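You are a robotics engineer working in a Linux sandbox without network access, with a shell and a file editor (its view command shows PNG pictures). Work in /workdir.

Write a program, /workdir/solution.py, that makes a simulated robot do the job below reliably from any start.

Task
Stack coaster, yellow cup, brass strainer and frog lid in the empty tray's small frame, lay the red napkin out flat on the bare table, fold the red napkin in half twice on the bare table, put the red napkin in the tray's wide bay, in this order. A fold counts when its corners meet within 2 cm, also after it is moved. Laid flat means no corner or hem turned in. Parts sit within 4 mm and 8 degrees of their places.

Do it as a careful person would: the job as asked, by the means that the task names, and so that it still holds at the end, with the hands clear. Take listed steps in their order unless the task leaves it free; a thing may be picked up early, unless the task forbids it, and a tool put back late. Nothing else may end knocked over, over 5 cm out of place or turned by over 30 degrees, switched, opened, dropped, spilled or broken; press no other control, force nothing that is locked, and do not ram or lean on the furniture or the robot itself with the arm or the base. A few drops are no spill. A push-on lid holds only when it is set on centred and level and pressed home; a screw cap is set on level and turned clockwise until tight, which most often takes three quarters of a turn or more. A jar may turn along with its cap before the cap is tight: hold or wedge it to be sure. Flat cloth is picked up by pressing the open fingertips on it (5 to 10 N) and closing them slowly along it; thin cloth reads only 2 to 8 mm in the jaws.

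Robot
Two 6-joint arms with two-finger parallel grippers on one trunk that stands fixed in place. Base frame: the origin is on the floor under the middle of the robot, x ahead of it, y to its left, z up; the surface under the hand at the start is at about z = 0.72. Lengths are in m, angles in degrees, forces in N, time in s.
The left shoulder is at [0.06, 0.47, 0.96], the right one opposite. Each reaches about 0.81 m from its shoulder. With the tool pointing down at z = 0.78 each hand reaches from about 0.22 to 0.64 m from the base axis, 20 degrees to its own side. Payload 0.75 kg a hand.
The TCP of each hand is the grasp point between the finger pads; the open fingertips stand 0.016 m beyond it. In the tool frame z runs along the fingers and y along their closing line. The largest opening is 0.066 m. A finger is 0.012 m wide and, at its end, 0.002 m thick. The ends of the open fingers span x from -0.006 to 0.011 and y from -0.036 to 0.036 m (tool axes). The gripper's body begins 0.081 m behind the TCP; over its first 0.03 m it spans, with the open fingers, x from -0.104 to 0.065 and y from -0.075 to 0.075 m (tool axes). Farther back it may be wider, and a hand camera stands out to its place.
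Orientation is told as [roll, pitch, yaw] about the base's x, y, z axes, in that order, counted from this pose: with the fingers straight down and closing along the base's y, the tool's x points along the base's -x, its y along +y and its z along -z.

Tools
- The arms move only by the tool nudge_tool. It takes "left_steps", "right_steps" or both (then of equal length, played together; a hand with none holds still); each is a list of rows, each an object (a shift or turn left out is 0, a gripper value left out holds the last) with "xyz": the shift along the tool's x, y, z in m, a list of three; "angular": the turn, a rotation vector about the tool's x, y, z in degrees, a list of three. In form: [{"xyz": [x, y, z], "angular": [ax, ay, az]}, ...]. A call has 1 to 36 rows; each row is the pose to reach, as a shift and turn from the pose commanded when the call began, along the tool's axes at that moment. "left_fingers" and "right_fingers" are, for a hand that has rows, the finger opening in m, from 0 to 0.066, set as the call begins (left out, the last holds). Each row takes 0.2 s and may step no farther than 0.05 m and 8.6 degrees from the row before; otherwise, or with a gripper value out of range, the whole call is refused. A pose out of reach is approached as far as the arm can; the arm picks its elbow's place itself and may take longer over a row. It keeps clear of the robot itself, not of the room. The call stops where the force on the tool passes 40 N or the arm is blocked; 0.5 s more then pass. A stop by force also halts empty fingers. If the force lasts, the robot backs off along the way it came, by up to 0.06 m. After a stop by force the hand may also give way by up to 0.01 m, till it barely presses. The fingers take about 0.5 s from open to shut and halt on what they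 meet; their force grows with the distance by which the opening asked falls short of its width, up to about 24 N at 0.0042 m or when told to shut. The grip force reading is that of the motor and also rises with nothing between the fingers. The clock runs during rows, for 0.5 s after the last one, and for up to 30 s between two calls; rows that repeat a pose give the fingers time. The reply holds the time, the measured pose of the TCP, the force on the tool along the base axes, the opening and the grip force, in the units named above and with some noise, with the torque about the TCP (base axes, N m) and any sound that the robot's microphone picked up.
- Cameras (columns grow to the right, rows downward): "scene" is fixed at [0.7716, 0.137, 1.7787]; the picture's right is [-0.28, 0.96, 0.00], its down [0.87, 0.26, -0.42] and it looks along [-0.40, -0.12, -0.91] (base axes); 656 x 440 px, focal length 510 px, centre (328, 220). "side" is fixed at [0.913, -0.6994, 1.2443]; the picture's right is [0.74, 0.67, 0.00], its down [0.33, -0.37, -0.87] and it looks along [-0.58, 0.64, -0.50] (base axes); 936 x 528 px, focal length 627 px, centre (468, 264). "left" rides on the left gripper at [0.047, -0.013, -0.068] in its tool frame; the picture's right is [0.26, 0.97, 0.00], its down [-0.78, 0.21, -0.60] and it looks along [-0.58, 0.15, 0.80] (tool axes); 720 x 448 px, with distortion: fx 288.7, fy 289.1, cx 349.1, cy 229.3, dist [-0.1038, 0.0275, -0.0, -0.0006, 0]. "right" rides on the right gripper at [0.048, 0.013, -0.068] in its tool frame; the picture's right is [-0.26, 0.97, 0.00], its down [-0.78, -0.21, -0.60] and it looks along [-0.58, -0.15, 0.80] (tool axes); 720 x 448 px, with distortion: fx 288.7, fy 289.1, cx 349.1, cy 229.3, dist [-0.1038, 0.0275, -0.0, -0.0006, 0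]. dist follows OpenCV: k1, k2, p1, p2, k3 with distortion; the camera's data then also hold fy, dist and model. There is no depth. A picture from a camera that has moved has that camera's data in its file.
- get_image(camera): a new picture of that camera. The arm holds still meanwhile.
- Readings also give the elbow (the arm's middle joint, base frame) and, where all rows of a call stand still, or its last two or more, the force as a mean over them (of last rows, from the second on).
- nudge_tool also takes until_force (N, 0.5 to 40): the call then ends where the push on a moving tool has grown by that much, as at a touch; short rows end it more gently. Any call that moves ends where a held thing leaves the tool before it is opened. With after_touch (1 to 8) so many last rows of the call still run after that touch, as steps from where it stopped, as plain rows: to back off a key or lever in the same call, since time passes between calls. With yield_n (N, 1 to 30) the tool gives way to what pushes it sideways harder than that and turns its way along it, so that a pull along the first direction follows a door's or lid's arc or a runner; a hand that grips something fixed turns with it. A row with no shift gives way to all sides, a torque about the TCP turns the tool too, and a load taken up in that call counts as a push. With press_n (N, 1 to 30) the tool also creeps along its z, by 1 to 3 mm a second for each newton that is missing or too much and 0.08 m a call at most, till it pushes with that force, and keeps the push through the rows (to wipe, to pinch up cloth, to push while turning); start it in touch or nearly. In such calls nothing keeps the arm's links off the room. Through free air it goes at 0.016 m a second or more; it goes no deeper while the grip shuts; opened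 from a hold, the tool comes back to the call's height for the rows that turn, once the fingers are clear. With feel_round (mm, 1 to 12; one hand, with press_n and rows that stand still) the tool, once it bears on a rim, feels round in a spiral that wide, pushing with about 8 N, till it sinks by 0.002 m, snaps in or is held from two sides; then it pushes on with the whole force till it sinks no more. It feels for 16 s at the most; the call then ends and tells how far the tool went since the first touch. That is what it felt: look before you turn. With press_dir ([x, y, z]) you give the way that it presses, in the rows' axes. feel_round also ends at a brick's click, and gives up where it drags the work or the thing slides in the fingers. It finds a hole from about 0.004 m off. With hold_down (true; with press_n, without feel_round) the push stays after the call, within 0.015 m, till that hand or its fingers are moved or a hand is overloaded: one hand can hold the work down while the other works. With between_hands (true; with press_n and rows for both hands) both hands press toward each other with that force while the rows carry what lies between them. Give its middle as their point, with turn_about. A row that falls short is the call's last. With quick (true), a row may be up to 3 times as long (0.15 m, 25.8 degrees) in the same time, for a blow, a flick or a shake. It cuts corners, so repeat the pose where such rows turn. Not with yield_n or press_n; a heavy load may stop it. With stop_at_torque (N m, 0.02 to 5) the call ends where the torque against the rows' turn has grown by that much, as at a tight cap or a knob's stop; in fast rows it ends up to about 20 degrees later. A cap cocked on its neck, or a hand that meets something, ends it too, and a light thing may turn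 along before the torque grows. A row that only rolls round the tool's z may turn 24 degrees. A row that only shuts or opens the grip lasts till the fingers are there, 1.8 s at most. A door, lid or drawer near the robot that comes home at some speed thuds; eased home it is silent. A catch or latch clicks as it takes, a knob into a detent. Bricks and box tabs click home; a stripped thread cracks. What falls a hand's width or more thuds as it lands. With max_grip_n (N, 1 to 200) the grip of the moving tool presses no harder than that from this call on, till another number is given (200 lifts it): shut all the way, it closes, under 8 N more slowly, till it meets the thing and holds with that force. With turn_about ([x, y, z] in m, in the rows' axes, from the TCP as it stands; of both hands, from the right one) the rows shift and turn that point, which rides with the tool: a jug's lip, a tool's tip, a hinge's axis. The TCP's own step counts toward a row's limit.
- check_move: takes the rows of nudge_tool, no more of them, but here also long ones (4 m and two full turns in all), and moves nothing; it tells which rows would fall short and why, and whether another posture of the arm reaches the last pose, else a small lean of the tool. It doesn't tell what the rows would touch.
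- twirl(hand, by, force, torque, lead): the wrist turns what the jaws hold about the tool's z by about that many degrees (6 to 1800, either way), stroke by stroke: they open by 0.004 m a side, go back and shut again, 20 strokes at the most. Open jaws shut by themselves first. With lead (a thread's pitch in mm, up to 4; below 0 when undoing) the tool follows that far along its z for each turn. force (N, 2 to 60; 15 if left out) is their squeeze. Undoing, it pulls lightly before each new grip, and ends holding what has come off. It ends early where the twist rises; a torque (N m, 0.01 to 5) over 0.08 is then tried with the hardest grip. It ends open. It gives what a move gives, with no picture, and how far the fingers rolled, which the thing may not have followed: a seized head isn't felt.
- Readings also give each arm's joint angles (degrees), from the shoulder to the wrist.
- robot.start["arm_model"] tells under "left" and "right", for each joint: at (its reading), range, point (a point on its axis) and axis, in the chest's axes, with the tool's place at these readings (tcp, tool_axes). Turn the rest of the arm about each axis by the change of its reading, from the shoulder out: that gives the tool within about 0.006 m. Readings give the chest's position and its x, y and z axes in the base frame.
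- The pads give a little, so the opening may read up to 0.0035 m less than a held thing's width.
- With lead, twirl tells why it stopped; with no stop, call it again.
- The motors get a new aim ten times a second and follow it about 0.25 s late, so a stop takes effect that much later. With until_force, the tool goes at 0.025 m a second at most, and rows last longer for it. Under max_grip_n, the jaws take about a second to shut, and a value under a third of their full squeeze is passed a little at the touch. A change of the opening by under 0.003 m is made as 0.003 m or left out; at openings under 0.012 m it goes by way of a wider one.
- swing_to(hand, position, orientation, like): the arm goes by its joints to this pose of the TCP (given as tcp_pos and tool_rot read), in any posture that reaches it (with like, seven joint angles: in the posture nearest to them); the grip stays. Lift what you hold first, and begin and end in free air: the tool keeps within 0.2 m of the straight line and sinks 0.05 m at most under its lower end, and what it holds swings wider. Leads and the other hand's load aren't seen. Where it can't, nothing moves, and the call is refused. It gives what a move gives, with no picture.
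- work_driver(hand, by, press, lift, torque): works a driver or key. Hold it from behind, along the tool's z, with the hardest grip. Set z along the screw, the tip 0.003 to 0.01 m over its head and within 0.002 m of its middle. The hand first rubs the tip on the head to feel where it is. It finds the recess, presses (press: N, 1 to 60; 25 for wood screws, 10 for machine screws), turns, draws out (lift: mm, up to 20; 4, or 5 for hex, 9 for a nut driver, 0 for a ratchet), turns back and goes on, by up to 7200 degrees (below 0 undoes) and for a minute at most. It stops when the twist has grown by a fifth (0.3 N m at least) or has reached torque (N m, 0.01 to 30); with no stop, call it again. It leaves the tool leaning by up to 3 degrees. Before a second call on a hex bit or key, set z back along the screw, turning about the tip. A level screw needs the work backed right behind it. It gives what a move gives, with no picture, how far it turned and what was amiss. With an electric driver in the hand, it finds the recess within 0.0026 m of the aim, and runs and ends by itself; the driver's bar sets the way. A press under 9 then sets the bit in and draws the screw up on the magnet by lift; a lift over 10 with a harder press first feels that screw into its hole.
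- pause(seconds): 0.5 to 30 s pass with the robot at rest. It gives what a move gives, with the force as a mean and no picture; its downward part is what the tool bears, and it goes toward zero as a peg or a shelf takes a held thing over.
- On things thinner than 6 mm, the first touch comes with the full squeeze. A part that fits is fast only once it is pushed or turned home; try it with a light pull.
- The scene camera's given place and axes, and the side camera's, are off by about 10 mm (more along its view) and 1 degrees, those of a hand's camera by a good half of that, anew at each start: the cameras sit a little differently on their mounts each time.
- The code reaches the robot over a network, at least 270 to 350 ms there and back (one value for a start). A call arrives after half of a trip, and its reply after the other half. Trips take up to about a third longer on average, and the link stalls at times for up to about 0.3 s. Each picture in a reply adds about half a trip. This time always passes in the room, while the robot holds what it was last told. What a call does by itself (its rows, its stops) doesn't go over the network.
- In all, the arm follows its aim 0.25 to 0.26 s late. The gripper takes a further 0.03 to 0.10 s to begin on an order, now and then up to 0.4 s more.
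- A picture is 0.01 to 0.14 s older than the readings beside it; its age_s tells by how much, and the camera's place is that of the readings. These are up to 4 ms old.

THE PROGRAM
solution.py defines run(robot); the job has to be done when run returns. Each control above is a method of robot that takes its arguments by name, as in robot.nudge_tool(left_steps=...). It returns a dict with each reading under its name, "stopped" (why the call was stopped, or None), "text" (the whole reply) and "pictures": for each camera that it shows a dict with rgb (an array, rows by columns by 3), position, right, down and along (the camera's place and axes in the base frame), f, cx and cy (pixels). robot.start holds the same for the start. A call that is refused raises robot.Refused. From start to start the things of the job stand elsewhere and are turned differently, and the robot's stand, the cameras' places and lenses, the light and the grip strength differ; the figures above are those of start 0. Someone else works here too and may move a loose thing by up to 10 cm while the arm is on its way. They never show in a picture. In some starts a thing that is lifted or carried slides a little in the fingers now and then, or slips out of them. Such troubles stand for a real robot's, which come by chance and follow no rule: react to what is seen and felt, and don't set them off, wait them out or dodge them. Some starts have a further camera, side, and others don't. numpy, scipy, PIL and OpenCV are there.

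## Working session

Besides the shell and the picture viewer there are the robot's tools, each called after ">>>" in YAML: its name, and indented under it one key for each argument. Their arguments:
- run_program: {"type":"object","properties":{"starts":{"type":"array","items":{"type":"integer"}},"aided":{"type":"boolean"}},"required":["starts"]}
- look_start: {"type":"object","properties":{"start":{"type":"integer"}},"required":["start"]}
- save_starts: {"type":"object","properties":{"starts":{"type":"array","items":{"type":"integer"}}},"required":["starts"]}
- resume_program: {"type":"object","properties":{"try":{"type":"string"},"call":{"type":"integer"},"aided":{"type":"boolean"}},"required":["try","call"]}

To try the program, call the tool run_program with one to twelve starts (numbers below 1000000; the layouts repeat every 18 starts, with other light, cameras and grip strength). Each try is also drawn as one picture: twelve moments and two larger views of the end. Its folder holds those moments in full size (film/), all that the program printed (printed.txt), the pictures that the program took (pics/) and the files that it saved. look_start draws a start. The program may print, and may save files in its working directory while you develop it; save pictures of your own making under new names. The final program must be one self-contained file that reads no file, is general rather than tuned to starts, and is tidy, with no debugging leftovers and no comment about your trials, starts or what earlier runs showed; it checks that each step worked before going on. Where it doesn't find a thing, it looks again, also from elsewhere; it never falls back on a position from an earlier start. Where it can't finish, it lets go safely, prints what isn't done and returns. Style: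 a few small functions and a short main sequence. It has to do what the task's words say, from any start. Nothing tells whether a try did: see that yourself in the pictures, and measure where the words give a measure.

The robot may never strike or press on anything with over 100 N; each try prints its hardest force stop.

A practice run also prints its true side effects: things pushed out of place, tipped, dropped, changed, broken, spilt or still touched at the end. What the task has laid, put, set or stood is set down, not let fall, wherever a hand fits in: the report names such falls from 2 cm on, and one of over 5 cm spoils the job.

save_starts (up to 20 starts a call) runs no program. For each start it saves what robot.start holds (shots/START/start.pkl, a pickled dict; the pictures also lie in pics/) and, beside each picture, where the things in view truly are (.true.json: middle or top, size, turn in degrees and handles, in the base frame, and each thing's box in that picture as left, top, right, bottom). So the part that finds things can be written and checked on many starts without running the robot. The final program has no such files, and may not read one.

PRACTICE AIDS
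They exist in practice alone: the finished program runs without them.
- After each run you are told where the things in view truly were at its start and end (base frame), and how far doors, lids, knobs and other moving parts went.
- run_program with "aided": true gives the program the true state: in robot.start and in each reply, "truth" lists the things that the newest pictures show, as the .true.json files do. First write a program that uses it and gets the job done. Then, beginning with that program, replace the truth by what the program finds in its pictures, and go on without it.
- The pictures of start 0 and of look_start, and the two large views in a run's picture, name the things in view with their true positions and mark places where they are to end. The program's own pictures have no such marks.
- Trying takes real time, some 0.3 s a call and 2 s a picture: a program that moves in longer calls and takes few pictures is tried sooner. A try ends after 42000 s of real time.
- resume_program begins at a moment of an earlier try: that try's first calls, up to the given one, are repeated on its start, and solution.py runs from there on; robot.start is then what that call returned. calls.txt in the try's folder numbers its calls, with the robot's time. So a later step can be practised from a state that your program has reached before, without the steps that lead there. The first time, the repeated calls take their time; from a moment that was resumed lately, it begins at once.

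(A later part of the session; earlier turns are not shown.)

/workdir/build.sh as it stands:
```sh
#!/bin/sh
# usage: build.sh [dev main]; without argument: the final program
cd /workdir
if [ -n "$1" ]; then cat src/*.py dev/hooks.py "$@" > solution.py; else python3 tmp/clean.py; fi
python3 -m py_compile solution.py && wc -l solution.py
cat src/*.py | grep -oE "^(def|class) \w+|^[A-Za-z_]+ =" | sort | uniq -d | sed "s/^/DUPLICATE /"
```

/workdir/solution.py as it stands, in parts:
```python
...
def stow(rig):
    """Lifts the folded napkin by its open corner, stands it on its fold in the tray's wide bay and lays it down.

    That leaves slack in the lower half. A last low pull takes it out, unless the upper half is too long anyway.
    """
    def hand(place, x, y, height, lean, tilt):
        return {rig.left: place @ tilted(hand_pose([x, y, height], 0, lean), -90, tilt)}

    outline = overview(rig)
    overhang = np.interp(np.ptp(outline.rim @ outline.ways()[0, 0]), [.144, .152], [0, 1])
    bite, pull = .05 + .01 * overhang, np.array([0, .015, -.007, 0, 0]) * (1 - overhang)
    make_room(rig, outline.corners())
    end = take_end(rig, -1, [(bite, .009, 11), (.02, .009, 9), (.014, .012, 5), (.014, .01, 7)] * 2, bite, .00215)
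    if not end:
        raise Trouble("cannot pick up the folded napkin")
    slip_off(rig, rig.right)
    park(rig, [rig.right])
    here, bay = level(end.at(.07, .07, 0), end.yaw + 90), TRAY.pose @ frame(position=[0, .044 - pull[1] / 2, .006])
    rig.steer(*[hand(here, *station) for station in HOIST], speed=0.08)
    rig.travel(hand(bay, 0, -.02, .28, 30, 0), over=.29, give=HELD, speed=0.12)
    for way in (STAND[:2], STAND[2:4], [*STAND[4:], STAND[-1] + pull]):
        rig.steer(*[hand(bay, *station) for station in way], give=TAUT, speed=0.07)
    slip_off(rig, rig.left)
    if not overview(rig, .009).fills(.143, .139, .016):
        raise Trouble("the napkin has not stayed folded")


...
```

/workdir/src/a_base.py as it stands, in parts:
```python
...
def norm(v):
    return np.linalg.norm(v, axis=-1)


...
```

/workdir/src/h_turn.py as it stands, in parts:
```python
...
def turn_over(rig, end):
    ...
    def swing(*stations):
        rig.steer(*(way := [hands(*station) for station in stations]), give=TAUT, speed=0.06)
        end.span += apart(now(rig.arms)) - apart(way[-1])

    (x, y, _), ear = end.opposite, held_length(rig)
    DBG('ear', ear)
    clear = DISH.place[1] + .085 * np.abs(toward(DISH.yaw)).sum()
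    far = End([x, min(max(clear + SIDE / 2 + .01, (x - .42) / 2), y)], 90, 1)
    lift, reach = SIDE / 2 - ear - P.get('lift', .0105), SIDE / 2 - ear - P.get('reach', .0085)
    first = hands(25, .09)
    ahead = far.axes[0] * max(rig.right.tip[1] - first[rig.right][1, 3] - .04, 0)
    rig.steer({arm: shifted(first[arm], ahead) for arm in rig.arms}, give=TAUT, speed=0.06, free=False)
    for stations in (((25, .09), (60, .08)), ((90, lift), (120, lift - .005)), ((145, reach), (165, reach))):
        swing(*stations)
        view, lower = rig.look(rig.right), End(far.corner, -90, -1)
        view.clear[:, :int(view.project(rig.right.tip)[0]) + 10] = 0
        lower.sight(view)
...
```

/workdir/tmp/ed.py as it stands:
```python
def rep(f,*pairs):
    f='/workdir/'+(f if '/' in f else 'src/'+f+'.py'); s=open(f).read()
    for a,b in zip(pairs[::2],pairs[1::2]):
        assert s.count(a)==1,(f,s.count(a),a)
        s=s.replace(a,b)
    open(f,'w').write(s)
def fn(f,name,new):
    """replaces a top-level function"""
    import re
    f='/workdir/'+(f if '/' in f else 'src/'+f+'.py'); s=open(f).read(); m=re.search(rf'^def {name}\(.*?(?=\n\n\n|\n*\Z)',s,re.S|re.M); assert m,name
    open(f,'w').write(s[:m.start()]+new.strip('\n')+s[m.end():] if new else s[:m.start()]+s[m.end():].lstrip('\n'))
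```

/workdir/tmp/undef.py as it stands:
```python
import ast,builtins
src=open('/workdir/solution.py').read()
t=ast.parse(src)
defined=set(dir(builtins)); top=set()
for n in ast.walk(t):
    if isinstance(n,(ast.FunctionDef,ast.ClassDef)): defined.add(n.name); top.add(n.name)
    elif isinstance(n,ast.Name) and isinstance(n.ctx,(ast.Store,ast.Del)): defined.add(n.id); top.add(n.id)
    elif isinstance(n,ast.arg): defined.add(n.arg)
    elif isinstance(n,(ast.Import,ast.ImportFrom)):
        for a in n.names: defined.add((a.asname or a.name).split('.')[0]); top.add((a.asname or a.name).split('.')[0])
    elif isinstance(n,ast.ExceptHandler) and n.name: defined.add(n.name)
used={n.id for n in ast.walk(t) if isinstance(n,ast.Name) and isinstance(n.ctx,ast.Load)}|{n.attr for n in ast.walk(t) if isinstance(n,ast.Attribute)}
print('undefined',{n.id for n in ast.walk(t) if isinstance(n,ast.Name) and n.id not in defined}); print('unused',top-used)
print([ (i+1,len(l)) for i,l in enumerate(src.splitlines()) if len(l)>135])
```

>>> run_program:
  starts: [456,457,458,459,460,461,462,463,464,465,466,467]

```text
start 456: the program ran to its end; ended at 742 s after 383 calls; force stops 0; side effects: none; picture: runs/255_start456/film.png
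truly, at the start (base frame, m): wooden coaster middle [0.521, 0.301, 0.728], turned -104.0 degrees; yellow guest cup middle [0.517, 0.064, 0.745], turned 151.0 degrees; brass strainer middle [0.365, 0.107, 0.736], turned -150.0 degrees; frog lid middle [0.296, 0.016, 0.737], turned 139.0 degrees; red napkin middle [0.418, -0.284, 0.738], its own corners [[0.331, -0.224, 0.749], [0.35, -0.361, 0.748], [0.507, -0.345, 0.725], [0.477, -0.197, 0.73]], 31% lying open; bare table top [0.443, 0.04, 0.72], turned -90.0 degrees; tray's wide bay top [0.335, 0.364, 0.726], turned -90.0 degrees; bamboo dish middle [0.421, -0.285, 0.731], turned -80.0 degrees; guest tray middle [0.335, 0.32, 0.728], turned -90.0 degrees; spare wooden slat middle [0.642, 0.385, 0.886], turned -90.0 degrees; box lid middle [0.57, -0.53, 0.806], turned -85.0 degrees
truly, at the end (base frame, m): wooden coaster middle [0.335, 0.225, 0.734], turned -90.0 degrees; yellow guest cup middle [0.335, 0.224, 0.765], turned 119.0 degrees; brass strainer middle [0.334, 0.225, 0.784], turned -146.0 degrees; frog lid middle [0.335, 0.224, 0.811], turned -170.0 degrees; red napkin middle [0.348, 0.365, 0.73], its own corners [[0.418, 0.427, 0.727], [0.419, 0.424, 0.727], [0.415, 0.426, 0.734], [0.415, 0.437, 0.727]], 27% lying open; bare table top [0.443, 0.04, 0.72], turned -90.0 degrees; tray's wide bay top [0.335, 0.364, 0.726], turned -90.0 degrees; guest tray middle [0.335, 0.32, 0.728], turned -90.0 degrees; bamboo dish middle [0.421, -0.285, 0.731], turned -80.0 degrees
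truly, parts that move: tea scale tare button slides from 0 (shut) to 2 (open) mm: -0 at the start, -0 to -0 on the way, -0 at the end

start 457: the program ran to its end; ended at 677 s after 337 calls; force stops 0; side effects: none; picture: runs/255_start457/film.png
truly, at the start (base frame, m): wooden coaster middle [0.594, 0.277, 0.728], turned -64.0 degrees; yellow guest cup middle [0.617, 0.148, 0.745], turned 167.0 degrees; brass strainer middle [0.501, 0.061, 0.736], turned 85.0 degrees; frog lid middle [0.324, 0.02, 0.737], turned 76.0 degrees; red napkin middle [0.499, -0.266, 0.738], its own corners [[0.482, -0.162, 0.749], [0.396, -0.269, 0.748], [0.516, -0.373, 0.725], [0.603, -0.25, 0.73]], 31% lying open; bare table top [0.493, 0.04, 0.72], turned -90.0 degrees; tray's wide bay top [0.385, 0.364, 0.726], turned -90.0 degrees; guest tray middle [0.385, 0.32, 0.728], turned -90.0 degrees; bamboo dish middle [0.5, -0.269, 0.731], turned -127.0 degrees; spare wooden slat middle [0.692, 0.385, 0.886], turned -90.0 degrees; white tea cup middle [0.702, 0.458, 0.872], turned 145.0 degrees; purple-banded tea cup middle [0.665, 0.535, 0.876], turned 171.0 degrees; white-rimmed tasting cup middle [0.795, 0.153, 0.754], turned -160.0 degrees
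truly, at the end (base frame, m): wooden coaster middle [0.386, 0.225, 0.734], turned -90.0 degrees; yellow guest cup middle [0.385, 0.224, 0.765], turned -160.0 degrees; brass strainer middle [0.385, 0.225, 0.784], turned 90.0 degrees; frog lid middle [0.384, 0.225, 0.811], turned 118.0 degrees; red napkin middle [0.395, 0.356, 0.731], its own corners [[0.456, 0.423, 0.729], [0.455, 0.418, 0.728], [0.454, 0.427, 0.74], [0.451, 0.44, 0.728]], 27% lying open; bare table top [0.493, 0.04, 0.72], turned -90.0 degrees; tray's wide bay top [0.385, 0.363, 0.726], turned -90.0 degrees; guest tray middle [0.385, 0.319, 0.728], turned -90.0 degrees; bamboo dish middle [0.5, -0.269, 0.731], turned -127.0 degrees
truly, parts that move: tea scale tare button slides from 0 (shut) to 2 (open) mm: -0 at the start, -0 to -0 on the way, -0 at the end

start 458: the program ran to its end; ended at 656 s after 340 calls; force stops 0; side effects: none; picture: runs/255_start458/film.png
truly, at the start (base frame, m): wooden coaster middle [0.657, 0.248, 0.728], turned 128.0 degrees; yellow guest cup middle [0.572, 0.064, 0.745], turned -69.0 degrees; brass strainer middle [0.431, 0.086, 0.736], turned 15.0 degrees; frog lid middle [0.372, -0.037, 0.737], turned 28.0 degrees; red napkin middle [0.461, -0.353, 0.738], its own corners [[0.388, -0.277, 0.749], [0.378, -0.414, 0.748], [0.536, -0.43, 0.725], [0.537, -0.28, 0.73]], 31% lying open; bare table top [0.493, 0.04, 0.72], turned -90.0 degrees; tray's wide bay top [0.385, 0.364, 0.726], turned -90.0 degrees; bamboo dish middle [0.464, -0.354, 0.731], turned -92.0 degrees; guest tray middle [0.385, 0.32, 0.728], turned -90.0 degrees
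truly, at the end (base frame, m): wooden coaster middle [0.384, 0.226, 0.734], turned -90.0 degrees; yellow guest cup middle [0.385, 0.225, 0.765], turned -108.0 degrees; brass strainer middle [0.384, 0.224, 0.784], turned 21.0 degrees; frog lid middle [0.384, 0.224, 0.811], turned 79.0 degrees; red napkin middle [0.401, 0.367, 0.734], its own corners [[0.46, 0.437, 0.73], [0.46, 0.43, 0.727], [0.477, 0.403, 0.741], [0.474, 0.417, 0.736]], 25% lying open; bare table top [0.493, 0.04, 0.72], turned -90.0 degrees; tray's wide bay top [0.385, 0.364, 0.726], turned -90.0 degrees; guest tray middle [0.385, 0.32, 0.728], turned -90.0 degrees; bamboo dish middle [0.464, -0.354, 0.731], turned -92.0 degrees
truly, parts that move: tea scale tare button slides from 0 (shut) to 2 (open) mm: -0 at the start, -0 to -0 on the way, -0 at the end

start 459: the program ran to its end; ended at 963 s after 505 calls; force stops 0; side effects: none; picture: runs/255_start459/film.png
truly, at the start (base frame, m): wooden coaster middle [0.688, 0.188, 0.728], turned -2.0 degrees; yellow guest cup middle [0.61, -0.067, 0.745], turned -25.0 degrees; brass strainer middle [0.486, -0.085, 0.736], turned -78.0 degrees; frog lid middle [0.357, -0.051, 0.737], turned 148.0 degrees; red napkin middle [0.455, -0.385, 0.738], its own corners [[0.391, -0.301, 0.749], [0.366, -0.436, 0.748], [0.521, -0.471, 0.725], [0.539, -0.322, 0.73]], 32% lying open; bare table top [0.493, -0.06, 0.72], turned -90.0 degrees; tray's wide bay top [0.385, 0.264, 0.726], turned -90.0 degrees; bamboo dish middle [0.458, -0.387, 0.731], turned -98.0 degrees; guest tray middle [0.385, 0.22, 0.728], turned -90.0 degrees; box lid middle [0.62, -0.63, 0.806], turned -85.0 degrees; tea serving jug middle [0.813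, -0.369, 0.764], turned -130.0 degrees; gift box middle [0.62, -0.63, 0.768], turned -85.0 degrees; black tasting cup middle [0.824, -0.23, 0.756], turned 125.0 degrees; moss-glazed tasting cup middle [0.799, -0.131, 0.754], turned 150.0 degrees
truly, at the end (base frame, m): wooden coaster middle [0.385, 0.124, 0.734], turned 90.0 degrees; yellow guest cup middle [0.385, 0.123, 0.765], turned -4.0 degrees; brass strainer middle [0.386, 0.125, 0.784], turned -30.0 degrees; frog lid middle [0.387, 0.126, 0.811], turned 122.0 degrees; red napkin middle [0.39, 0.248, 0.737], its own corners [[0.463, 0.303, 0.727], [0.45, 0.254, 0.727], [0.455, 0.282, 0.752], [0.461, 0.334, 0.727]], 29% lying open; bare table top [0.493, -0.06, 0.72], turned -90.0 degrees; tray's wide bay top [0.386, 0.263, 0.726], turned -90.0 degrees; guest tray middle [0.386, 0.219, 0.728], turned -90.0 degrees; bamboo dish middle [0.458, -0.387, 0.731], turned -98.0 degrees
truly, parts that move: tea scale tare button slides from 0 (shut) to 2 (open) mm: -0 at the start, -0 to -0 on the way, -0 at the end
Not done: put the napkin in the tray. Reason: the napkin has not stayed folded.

start 460: the program ran to its end; ended at 633 s after 302 calls; force stops 1, the hardest at 40 N; side effects: none; picture: runs/255_start460/film.png
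truly, at the start (base frame, m): wooden coaster middle [0.609, 0.159, 0.728], turned -112.0 degrees; yellow guest cup middle [0.548, 0.054, 0.745], turned -56.0 degrees; brass strainer middle [0.45, -0.07, 0.736], turned -137.0 degrees; frog lid middle [0.358, -0.062, 0.737], turned 112.0 degrees; red napkin middle [0.438, -0.402, 0.738], its own corners [[0.39, -0.308, 0.749], [0.342, -0.437, 0.748], [0.489, -0.497, 0.725], [0.532, -0.353, 0.73]], 31% lying open; bare table top [0.493, -0.06, 0.72], turned -90.0 degrees; tray's wide bay top [0.385, 0.264, 0.726], turned -90.0 degrees; bamboo dish middle [0.441, -0.404, 0.731], turned -108.0 degrees; guest tray middle [0.385, 0.22, 0.728], turned -90.0 degrees; spare wooden slat middle [0.691, 0.285, 0.886], turned -90.0 degrees
truly, at the end (base frame, m): wooden coaster middle [0.385, 0.125, 0.734], turned -90.0 degrees; yellow guest cup middle [0.384, 0.126, 0.765], turned -90.0 degrees; brass strainer middle [0.384, 0.127, 0.784], turned -158.0 degrees; frog lid middle [0.384, 0.126, 0.811], turned 154.0 degrees; red napkin middle [0.393, 0.274, 0.732], its own corners [[0.469, 0.331, 0.729], [0.468, 0.325, 0.727], [0.462, 0.327, 0.735], [0.462, 0.339, 0.728]], 26% lying open; bare table top [0.493, -0.06, 0.72], turned -90.0 degrees; tray's wide bay top [0.385, 0.264, 0.726], turned -90.0 degrees; guest tray middle [0.385, 0.22, 0.728], turned -90.0 degrees; bamboo dish middle [0.441, -0.404, 0.731], turned -108.0 degrees
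truly, parts that move: tea scale tare button slides from 0 (shut) to 2 (open) mm: -0 at the start, -0 to -0 on the way, -0 at the end

start 461: the program ran to its end; ended at 791 s after 399 calls; force stops 0; side effects: none; picture: runs/255_start461/film.png
truly, at the start (base frame, m): wooden coaster middle [0.56, 0.356, 0.728], turned -164.0 degrees; yellow guest cup middle [0.623, 0.19, 0.745], turned 65.0 degrees; brass strainer middle [0.452, 0.204, 0.736], turned 111.0 degrees; frog lid middle [0.376, 0.208, 0.737], turned -87.0 degrees; red napkin middle [0.473, -0.171, 0.738], its own corners [[0.427, -0.076, 0.749], [0.376, -0.204, 0.748], [0.52, -0.268, 0.725], [0.568, -0.125, 0.73]], 31% lying open; bare table top [0.493, 0.14, 0.72], turned -90.0 degrees; tray's wide bay top [0.385, 0.464, 0.726], turned -90.0 degrees; bamboo dish middle [0.475, -0.173, 0.731], turned -110.0 degrees; guest tray middle [0.385, 0.42, 0.728], turned -90.0 degrees; spare wooden slat middle [0.692, 0.485, 0.886], turned -90.0 degrees
truly, at the end (base frame, m): wooden coaster middle [0.384, 0.326, 0.734], turned -90.0 degrees; yellow guest cup middle [0.385, 0.325, 0.765], turned 30.0 degrees; brass strainer middle [0.384, 0.324, 0.784], turned 119.0 degrees; frog lid middle [0.384, 0.324, 0.811], turned -32.0 degrees; red napkin middle [0.394, 0.457, 0.732], its own corners [[0.46, 0.533, 0.727], [0.465, 0.519, 0.733], [0.438, 0.535, 0.736], [0.449, 0.532, 0.729]], 26% lying open; bare table top [0.493, 0.14, 0.72], turned -90.0 degrees; tray's wide bay top [0.385, 0.464, 0.726], turned -90.0 degrees; guest tray middle [0.385, 0.42, 0.728], turned -90.0 degrees; bamboo dish middle [0.475, -0.173, 0.731], turned -110.0 degrees
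truly, parts that move: tea scale tare button slides from 0 (shut) to 2 (open) mm: -0 at the start, -0 to -0 on the way, -0 at the end

start 462: the program ran to its end; ended at 718 s after 342 calls; force stops 0; side effects: none; picture: runs/255_start462/film.png
truly, at the start (base frame, m): wooden coaster middle [0.642, 0.348, 0.728], turned 148.0 degrees; yellow guest cup middle [0.649, 0.216, 0.745], turned 34.0 degrees; brass strainer middle [0.412, 0.226, 0.736], turned 47.0 degrees; frog lid middle [0.557, 0.168, 0.737], turned 86.0 degrees; red napkin middle [0.606, -0.19, 0.738], its own corners [[0.508, -0.15, 0.749], [0.556, -0.28, 0.748], [0.706, -0.231, 0.725], [0.646, -0.093, 0.73]], 32% lying open; bare table top [0.593, 0.14, 0.72], turned -90.0 degrees; tray's wide bay top [0.485, 0.464, 0.726], turned -90.0 degrees
truly, at the end (base frame, m): wooden coaster middle [0.484, 0.325, 0.734], turned -90.0 degrees; yellow guest cup middle [0.484, 0.326, 0.765], turned 9.0 degrees; brass strainer middle [0.485, 0.324, 0.784], turned 62.0 degrees; frog lid middle [0.484, 0.325, 0.811], turned 98.0 degrees; red napkin middle [0.501, 0.464, 0.73], its own corners [[0.561, 0.536, 0.729], [0.561, 0.531, 0.727], [0.556, 0.536, 0.737], [0.557, 0.546, 0.727]], 28% lying open; bare table top [0.593, 0.14, 0.72], turned -90.0 degrees; tray's wide bay top [0.485, 0.464, 0.726], turned -90.0 degrees
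truly, parts that move: tea scale tare button slides from 0 (shut) to 2 (open) mm: -0 at the start, -0 to -0 on the way, -0 at the end

start 463: the program ran to its end; ended at 352 s after 182 calls; force stops 0; side effects: none; picture: runs/255_start463/film.png
truly, at the start (base frame, m): wooden coaster middle [0.427, 0.164, 0.728], turned 154.0 degrees; yellow guest cup middle [0.625, 0.213, 0.745], turned 80.0 degrees; brass strainer middle [0.518, 0.205, 0.736], turned 169.0 degrees; frog lid middle [0.614, 0.354, 0.737], turned -107.0 degrees; red napkin middle [0.493, -0.187, 0.738], its own corners [[0.414, -0.117, 0.749], [0.416, -0.255, 0.748], [0.574, -0.259, 0.725], [0.563, -0.108, 0.73]], 31% lying open; bare table top [0.493, 0.14, 0.72], turned -90.0 degrees; tray's wide bay top [0.385, 0.464, 0.726], turned -90.0 degrees; bamboo dish middle [0.496, -0.188, 0.731], turned -87.0 degrees; guest tray middle [0.385, 0.42, 0.728], turned -90.0 degrees; box lid middle [0.62, -0.43, 0.806], turned -85.0 degrees; gift box middle [0.62, -0.43, 0.768], turned -85.0 degrees; spare wooden slat middle [0.691, 0.485, 0.886], turned -90.0 degrees
truly, at the end (base frame, m): wooden coaster middle [0.388, 0.328, 0.734], turned -90.0 degrees; yellow guest cup middle [0.395, 0.322, 0.768], turned 63.0 degrees; brass strainer middle [0.518, 0.205, 0.736], turned 169.0 degrees; frog lid middle [0.614, 0.354, 0.737], turned -107.0 degrees; red napkin middle [0.493, -0.187, 0.738], its own corners [[0.414, -0.117, 0.749], [0.416, -0.255, 0.748], [0.574, -0.259, 0.725], [0.563, -0.108, 0.73]], 31% lying open; bare table top [0.493, 0.14, 0.72], turned -90.0 degrees; tray's wide bay top [0.386, 0.464, 0.726], turned -90.0 degrees; guest tray middle [0.386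, 0.42, 0.728], turned -90.0 degrees; bamboo dish middle [0.496, -0.188, 0.731], turned -87.0 degrees
truly, parts that move: tea scale tare button slides from 0 (shut) to 2 (open) mm: -0 at the start, -0 to -0 on the way, -0 at the end
Not done: stack the cup; stack the strainer; stack the lid; lay out and fold the napkin; put the napkin in the tray. Reason: the cup does not sit in its place.

start 464: the program ran to its end; ended at 736 s after 367 calls; force stops 0; side effects: none; picture: runs/255_start464/film.png
truly, at the start (base frame, m): wooden coaster middle [0.545, 0.385, 0.728], turned -138.0 degrees; yellow guest cup middle [0.568, 0.152, 0.745], turned 175.0 degrees; brass strainer middle [0.452, 0.167, 0.736], turned -127.0 degrees; frog lid middle [0.362, 0.115, 0.737], turned -78.0 degrees; red napkin middle [0.384, -0.202, 0.738], its own corners [[0.315, -0.122, 0.749], [0.299, -0.259, 0.748], [0.456, -0.283, 0.725], [0.464, -0.133, 0.73]], 31% lying open; bare table top [0.493, 0.14, 0.72], turned -90.0 degrees; tray's wide bay top [0.385, 0.464, 0.726], turned -90.0 degrees; guest tray middle [0.385, 0.42, 0.728], turned -90.0 degrees; bamboo dish middle [0.387, -0.203, 0.731], turned -94.0 degrees; spare wooden slat middle [0.692, 0.485, 0.886], turned -90.0 degrees; white tea cup middle [0.702, 0.558, 0.872], turned 145.0 degrees; purple-banded tea cup middle [0.665, 0.635, 0.876], turned 171.0 degrees; white-rimmed tasting cup middle [0.795, 0.253, 0.754], turned -160.0 degrees; two-frog rock figurine middle [0.781, 0.522, 0.823], turned -90.0 degrees
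truly, at the end (base frame, m): wooden coaster middle [0.385, 0.325, 0.734], turned -90.0 degrees; yellow guest cup middle [0.386, 0.324, 0.765], turned 150.0 degrees; brass strainer middle [0.388, 0.324, 0.784], turned -117.0 degrees; frog lid middle [0.387, 0.323, 0.811], turned -35.0 degrees; red napkin middle [0.4, 0.453, 0.734], its own corners [[0.463, 0.512, 0.727], [0.462, 0.438, 0.727], [0.465, 0.506, 0.741], [0.473, 0.538, 0.727]], 30% lying open; bare table top [0.493, 0.14, 0.72], turned -90.0 degrees; tray's wide bay top [0.385, 0.464, 0.726], turned -90.0 degrees; bamboo dish middle [0.387, -0.203, 0.731], turned -94.0 degrees; guest tray middle [0.385, 0.42, 0.728], turned -90.0 degrees
truly, parts that move: tea scale tare button slides from 0 (shut) to 2 (open) mm: -0 at the start, -0 to -0 on the way, -0 at the end
Not done: put the napkin in the tray. Reason: the napkin has not stayed folded.

start 465: the program ran to its end; ended at 1028 s after 496 calls; force stops 0; side effects: none; picture: runs/255_start465/film.png
truly, at the start (base frame, m): wooden coaster middle [0.642, 0.343, 0.728], turned 5.0 degrees; yellow guest cup middle [0.613, 0.081, 0.745], turned -7.0 degrees; brass strainer middle [0.471, 0.174, 0.736], turned 147.0 degrees; frog lid middle [0.515, 0.046, 0.737], turned 133.0 degrees; red napkin middle [0.484, -0.222, 0.738], its own corners [[0.421, -0.137, 0.749], [0.394, -0.272, 0.748], [0.549, -0.308, 0.725], [0.568, -0.159, 0.73]], 31% lying open; bare table top [0.543, 0.09, 0.72], turned -90.0 degrees; tray's wide bay top [0.435, 0.414, 0.726], turned -90.0 degrees; bamboo dish middle [0.486, -0.223, 0.731], turned -99.0 degrees; guest tray middle [0.435, 0.37, 0.728], turned -90.0 degrees
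truly, at the end (base frame, m): wooden coaster middle [0.436, 0.277, 0.734], turned 90.0 degrees; yellow guest cup middle [0.437, 0.276, 0.765], turned -38.0 degrees; brass strainer middle [0.437, 0.275, 0.784], turned 155.0 degrees; frog lid middle [0.437, 0.274, 0.811], turned 168.0 degrees; red napkin middle [0.451, 0.388, 0.741], its own corners [[0.458, 0.436, 0.727], [0.497, 0.407, 0.727], [0.488, 0.483, 0.749], [0.501, 0.48, 0.727]], 26% lying open; bare table top [0.543, 0.09, 0.72], turned -90.0 degrees; tray's wide bay top [0.435, 0.414, 0.726], turned -90.0 degrees; guest tray middle [0.435, 0.37, 0.728], turned -90.0 degrees; bamboo dish middle [0.486, -0.224, 0.731], turned -99.0 degrees
truly, parts that move: tea scale tare button slides from 0 (shut) to 2 (open) mm: -0 at the start, -0 to -0 on the way, -0 at the end
Not done: put the napkin in the tray. Reason: the napkin has not stayed folded.

start 466: the program ran to its end; ended at 629 s after 311 calls; force stops 0; side effects: none; picture: runs/255_start466/film.png
truly, at the start (base frame, m): wooden coaster middle [0.504, 0.226, 0.728], turned 80.0 degrees; yellow guest cup middle [0.518, -0.031, 0.745], turned -127.0 degrees; brass strainer middle [0.461, 0.059, 0.736], turned -8.0 degrees; frog lid middle [0.292, 0.017, 0.737], turned 68.0 degrees; red napkin middle [0.444, -0.344, 0.738], its own corners [[0.369, -0.27, 0.749], [0.364, -0.408, 0.748], [0.522, -0.419, 0.725], [0.518, -0.268, 0.73]], 31% lying open; bare table top [0.443, -0.01, 0.72], turned -90.0 degrees; tray's wide bay top [0.335, 0.314, 0.726], turned -90.0 degrees; guest tray middle [0.335, 0.27, 0.728], turned -90.0 degrees; bamboo dish middle [0.447, -0.345, 0.731], turned -90.0 degrees; spare wooden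 slat middle [0.641, 0.335, 0.886], turned -90.0 degrees; white tea cup middle [0.652, 0.408, 0.872], turned 145.0 degrees; purple-banded tea cup middle [0.615, 0.485, 0.876], turned 171.0 degrees; white-rimmed tasting cup middle [0.745, 0.103, 0.754], turned -160.0 degrees; two-frog rock figurine middle [0.731, 0.373, 0.823], turned -90.0 degrees; box lid middle [0.57, -0.58, 0.806], turned -85.0 degrees
truly, at the end (base frame, m): wooden coaster middle [0.336, 0.175, 0.734], turned 90.0 degrees; yellow guest cup middle [0.336, 0.175, 0.765], turned -75.0 degrees; brass strainer middle [0.337, 0.176, 0.784], turned -6.0 degrees; frog lid middle [0.337, 0.177, 0.811], turned 44.0 degrees; red napkin middle [0.341, 0.32, 0.734], its own corners [[0.406, 0.384, 0.728], [0.405, 0.382, 0.727], [0.413, 0.364, 0.728], [0.413, 0.376, 0.73]], 24% lying open; bare table top [0.443, -0.01, 0.72], turned -90.0 degrees; tray's wide bay top [0.335, 0.314, 0.726], turned -90.0 degrees; guest tray middle [0.335, 0.27, 0.728], turned -90.0 degrees; bamboo dish middle [0.447, -0.345, 0.731], turned -90.0 degrees
truly, parts that move: tea scale tare button slides from 0 (shut) to 2 (open) mm: -0 at the start, -0 to -0 on the way, -0 at the end

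start 467: the program ran to its end; ended at 656 s after 344 calls; force stops 0; side effects: none; picture: runs/255_start467/film.png
truly, at the start (base frame, m): wooden coaster middle [0.534, 0.303, 0.728], turned 107.0 degrees; yellow guest cup middle [0.534, 0.176, 0.745], turned 163.0 degrees; brass strainer middle [0.458, 0.067, 0.736], turned 55.0 degrees; frog lid middle [0.287, 0.162, 0.737], turned -83.0 degrees; red napkin middle [0.323, -0.311, 0.738], its own corners [[0.264, -0.223, 0.749], [0.231, -0.357, 0.748], [0.383, -0.4, 0.725], [0.41, -0.252, 0.73]], 31% lying open; bare table top [0.443, 0.09, 0.72], turned -90.0 degrees; tray's wide bay top [0.335, 0.414, 0.726], turned -90.0 degrees; guest tray middle [0.335, 0.37, 0.728], turned -90.0 degrees; bamboo dish middle [0.326, -0.312, 0.731], turned -102.0 degrees; spare wooden slat middle [0.641, 0.435, 0.886], turned -90.0 degrees; white tea cup middle [0.652, 0.508, 0.872], turned 145.0 degrees
truly, at the end (base frame, m): wooden coaster middle [0.335, 0.275, 0.734], turned 90.0 degrees; yellow guest cup middle [0.335, 0.274, 0.765], turned 159.0 degrees; brass strainer middle [0.335, 0.274, 0.784], turned 66.0 degrees; frog lid middle [0.335, 0.273, 0.811], turned -35.0 degrees; red napkin middle [0.343, 0.407, 0.731], its own corners [[0.41, 0.479, 0.732], [0.424, 0.458, 0.735], [0.391, 0.481, 0.733], [0.394, 0.484, 0.727]], 29% lying open; bare table top [0.443, 0.09, 0.72], turned -90.0 degrees; tray's wide bay top [0.335, 0.414, 0.726], turned -90.0 degrees; bamboo dish middle [0.326, -0.312, 0.731], turned -102.0 degrees; guest tray middle [0.335, 0.37, 0.728], turned -90.0 degrees
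truly, parts that move: tea scale tare button slides from 0 (shut) to 2 (open) mm: -0 at the start, -0 to -0 on the way, -0 at the end
```

```bash
cd /workdir; python3 tmp/chk.py runs/255_* ; python3 tmp/us.py 255 '458 459 461 464 465 467' 200 6; python3 - <<'E'
import numpy as np
D={456:[[0.418,0.427],[0.419,0.424],[0.415,0.426],[0.415,0.437]],457:[[0.456,0.423],[0.455,0.418],[0.454,0.427],[0.451,0.44]],458:[[0.46,0.437],[0.46,0.43],[0.477,0.403],[0.474,0.417]],459:[[0.463,0.303],[0.45,0.254],[0.455,0.282],[0.461,0.334]],460:[[0.469,0.331],[0.468,0.325],[0.462,0.327],[0.462,0.339]],461:[[0.46,0.533],[0.465,0.519],[0.438,0.535],[0.449,0.532]],462:[[0.561,0.536],[0.561,0.531],[0.556,0.536],[0.557,0.546]],464:[[0.463,0.512],[0.462,0.438],[0.465,0.506],[0.473,0.538]],465:[[0.458,0.436],[0.497,0.407],[0.488,0.483],[0.501,0.48]],466:[[0.406,0.384],[0.405,0.382],[0.413,0.364],[0.413,0.376]],467:[[0.41,0.479],[0.424,0.458],[0.391,0.481],[0.394,0.484]]}
for k,c in D.items():
    c=np.array(c)*1000; r=(c-c[1]).round().astype(int); print(k,'%.1f'%np.linalg.norm(c[:,None]-c[None],axis=-1).max(),r[0],r[3],r[2])
E
```

```text
255_start456 240:237x246/0.65 263:281x270/0.91 348:280x137/0.92 389:147x140/0.93 396:148x139/0.94 430:148x142/0.93
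255_start457 202:233x236/0.73 223:277x259/0.91 296:280x135/0.91 339:143x139/0.88 346:145x139/0.88 382:147x141/0.90
255_start458 225:203x186/0.73 235:220x223/0.74 255:279x270/0.91 300:280x136/0.92 347:141x155/0.84 383:127x160/0.83
255_start459 385:277x266/0.89 401:282x267/0.90 464:278x134/0.92 514:151x135/0.85 521:154x136/0.93 553:179x137/0.82
255_start460 196:227x259/0.69 217:282x271/0.91 260:289x137/0.91 303:148x141/0.87 310:150x140/0.87 343:147x144/0.88
255_start461 309:289x138/0.90 348:148x142/0.93 355:149x142/0.93 383:145x142/0.91 410:139x141/0.89 444:143x147/0.90
255_start462 208:246x239/0.76 231:280x272/0.91 295:284x136/0.93 337:149x145/0.92 345:149x147/0.92 385:148x142/0.94
255_start463 155:163x158/0.75 167:164x158/0.75 179:164x158/0.75 191:163x158/0.75 203:164x159/0.75 215:164x157/0.76
255_start464 268:271x260/0.91 284:271x261/0.91 325:275x134/0.92 370:153x145/0.89 378:158x146/0.88 412:174x146/0.85
255_start465 379:283x138/0.90 421:143x138/0.94 450:142x139/0.93 479:132x138/0.89 508:142x141/0.89 543:175x121/0.73
255_start466 192:213x204/0.65 213:275x269/0.92 265:277x134/0.93 313:134x143/0.90 320:135x143/0.90 353:147x140/0.85
255_start467 236:213x187/0.80 247:218x231/0.76 268:279x267/0.90 312:286x135/0.88 354:145x144/0.84 389:144x154/0.89
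456 13.6 [-1  3] [-4 13] [-4  2]
457 22.4 [1 5] [-4 22] [-1  9]
458 38.0 [0 7] [ 14 -13] [ 17 -27]
459 80.8 [13 49] [11 80] [ 5 28]
460 15.2 [1 6] [-6 14] [-6  2]
461 31.4 [-5 14] [-16  13] [-27  16]
462 15.5 [0 5] [-4 15] [-5  5]
464 100.6 [ 1 74] [ 11 100] [ 3 68]
465 76.5 [-39  29] [ 4 73] [-9 76]
466 21.2 [1 2] [ 8 -6] [  8 -18]
467 40.2 [-14  21] [-30  26] [-33  23]
```

View /workdir/tmp/v.png

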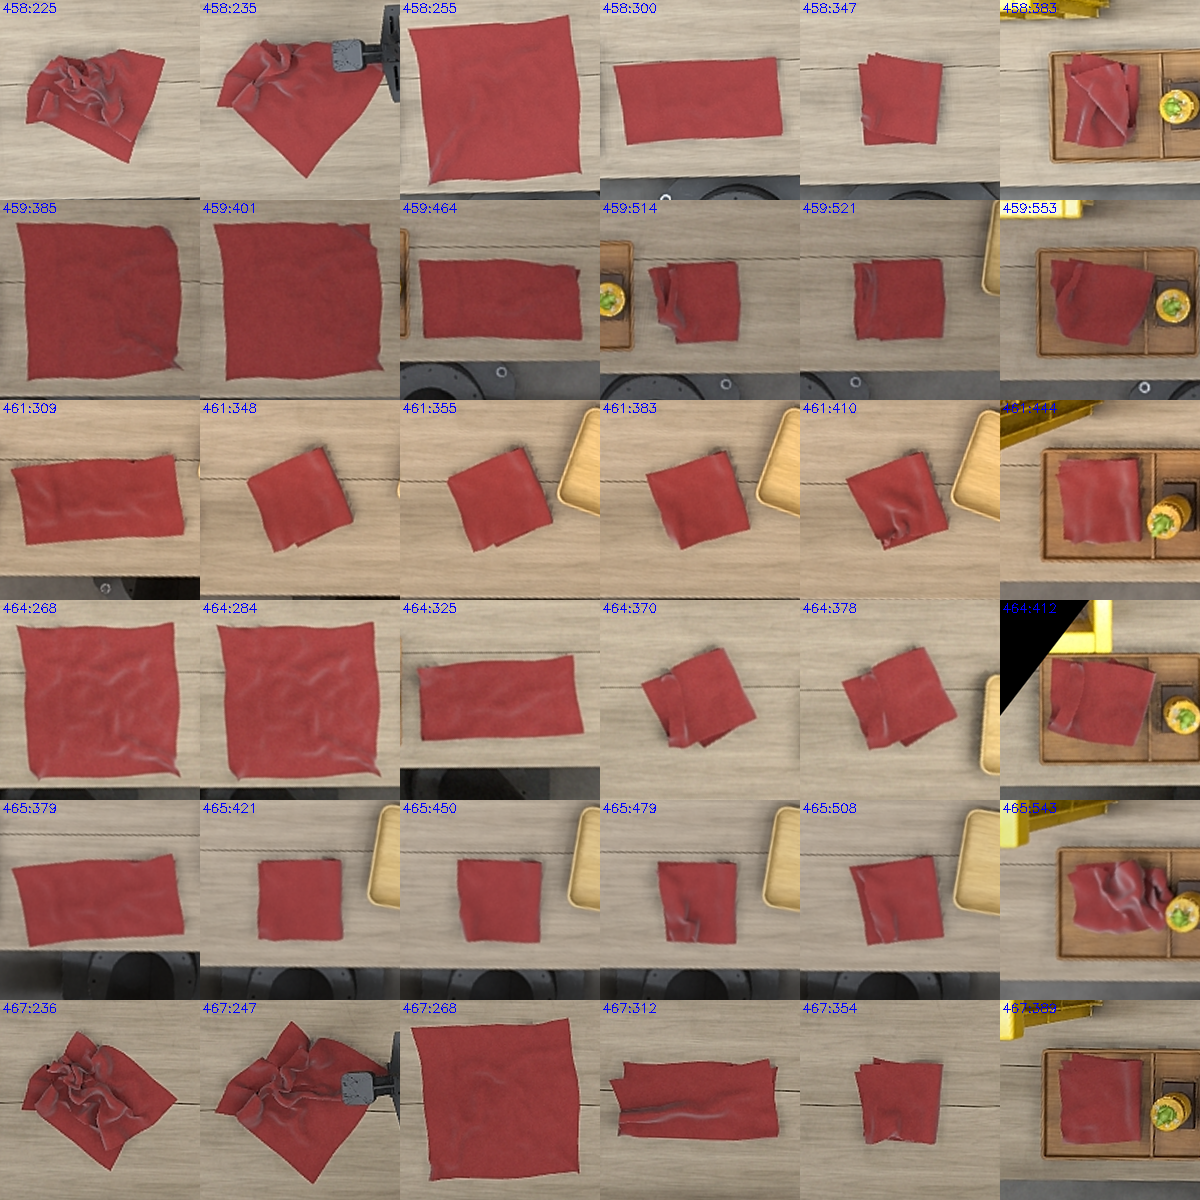

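```bash
cd /workdir && python3 tmp/us.py 255 '457 458 466 456' 300 1 && python3 - <<'E'
import cv2,glob,numpy as np
a=cv2.imread('tmp/v.png'); a=np.hstack(np.split(a,4))
fs=sorted(glob.glob('runs/255_start463/pics/*_left.png')); print([f[-12:-9] for f in fs]); print([f[-13:-10] for f in sorted(glob.glob('runs/255_start463/pics/*_scene.png'))])
k=[i for i,f in enumerate(fs) if int(f[-12:-9])<=150][-12:]
ims=[cv2.putText(cv2.resize(cv2.imread(fs[i]),(300,187)),fs[i][-12:-9],(4,16),0,.6,(255,0,0),2) for i in k]
cv2.imwrite('tmp/v.png',np.vstack([a]+[np.hstack(ims[i:i+4]) for i in (0,4,8)]))
E
grep -n "^def holds" -A4 solution.py; grep -n "^def find_again" -A28 solution.py | cut -d- -f2-
```

```text
['000', '004', '008', '011', '015', '020', '024', '028', '032', '038', '040', '051', '053', '063', '066', '068', '071', '085', '088', '102', '104', '114', '116', '128', '131', '133', '135', '145', '147', '157', '159', '169', '171', '181', '183', '193', '195', '205', '207']
['000', '002', '083', '100', '143', '155', '167', '179', '191', '203', '215']
990:def holds(arm):
991-    return 0.046 < arm.width < 0.059
992-
993-
994-def take(rig, arm, part, yaw, lean):
973:def find_again(rig, part):
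    """Looks for a part that is not where it was, first with the scene camera, then with the hands'."""
    for view in lookouts(rig, look_over(rig)):
        for pose in find_parts(view, [part], DISH.place - [.25, .1, 0], TRAY.place + [.38, .2, 0]).values():
            stacked = norm((pose - seat(part))[:2, 3]) < .03
            rise = (SEAT[part] if stacked else .007) * (rig.room.top_near(pose[:3, 3], 0) > TABLE)
            if part.seek([view], shifted(pose, UP * rise), part.LYING / 6) > 0.3:
                return
    raise Trouble(f"cannot find the {part.name}")


def still_there(part, view):
    """Refines a part's place in a picture. False if it is not to be seen near where it was."""
    before = part.pose
    return part.seek([view], before, part.LYING / 6) > 0.25 + 12 * norm(part.place - before[:3, 3])


def holds(arm):
    return 0.046 < arm.width < 0.059


def take(rig, arm, part, yaw, lean):
    """Looks at a part on the way down to it, grips and lifts it. False if it had moved or is not held."""
    for rise in (.1, .02 + part.height):
        pose = shifted(grip_pose(part, part.place, yaw, lean), UP * rise)
        rig.travel({arm: pose if rise < .1 else aimed(pose[:3, 3] - UP * rise, yaw, lean, rise)},
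                   over=.13 * (rise == .1), grip=OPEN)
        if part.place[2] < TABLE + .04 and not still_there(part, rig.look(arm)):
            return False
```

View /workdir/tmp/v.png

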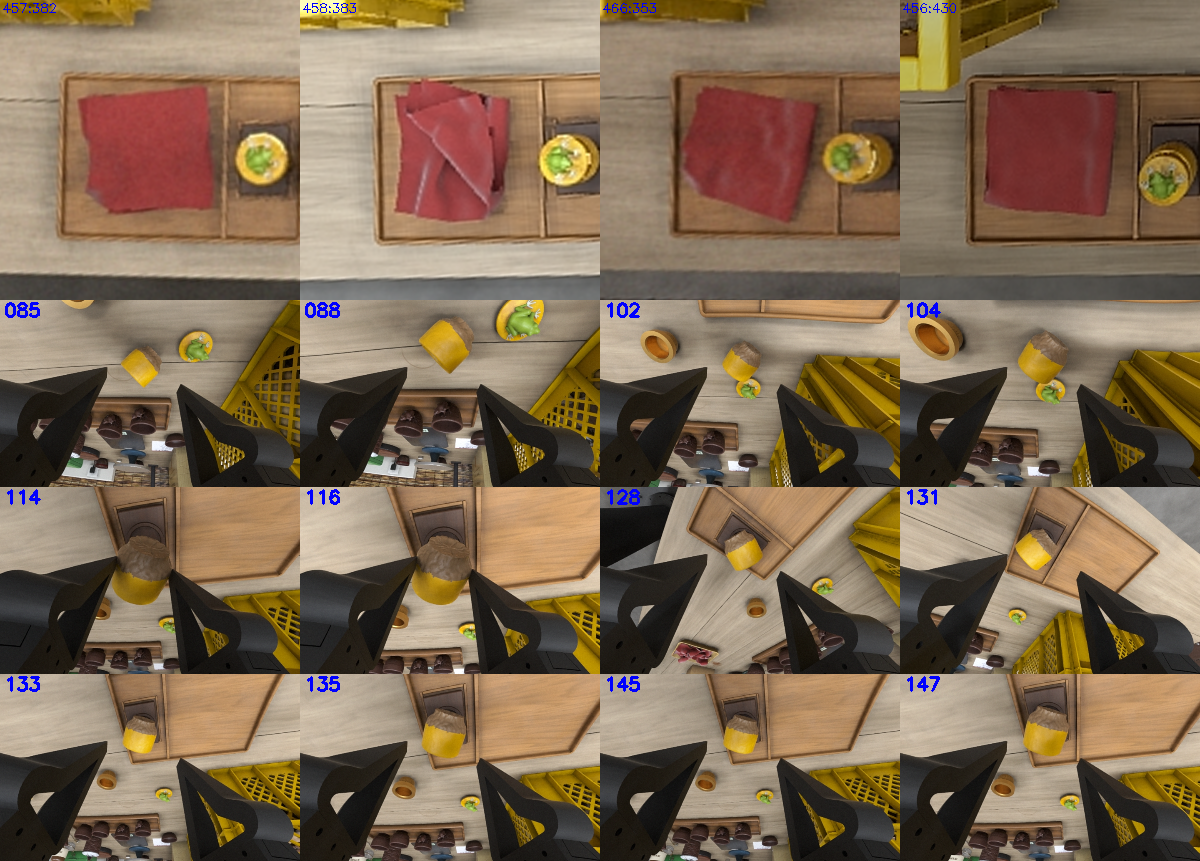

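```bash
cd /workdir/tmp && python3 - <<'E'
from ed import *
rep('h_turn',"P.get('lift', .0105)","P.get('lift', .0115)","P.get('reach', .0085)","P.get('reach', .0095)","[.144, .152]","[.142, .151]")
E
cd .. && ./build.sh && python3 tmp/undef.py && diff solution.py bak/final_255.py; grep -nE "DBG|P\.get|open\(|truth|import os" solution.py; cp solution.py bak/final_256.py; cp -r src bak/src_256
```

```text
1953 solution.py
undefined set()
unused {'_', '__init__'}
[]
1841c1841
<     lift, reach = SIDE / 2 - ear - .0115, SIDE / 2 - ear - .0095
---
>     lift, reach = SIDE / 2 - ear - .0105, SIDE / 2 - ear - .0085
1909c1909
<     overhang = np.interp(np.ptp(outline.rim @ outline.ways()[0, 0]), [.142, .151], [0, 1])
---
>     overhang = np.interp(np.ptp(outline.rim @ outline.ways()[0, 0]), [.144, .152], [0, 1])
1393:def lies_open(room, outline):
1492:        is_open, ear = lies_open(rig.room, outline), dog_ear(outline)
```

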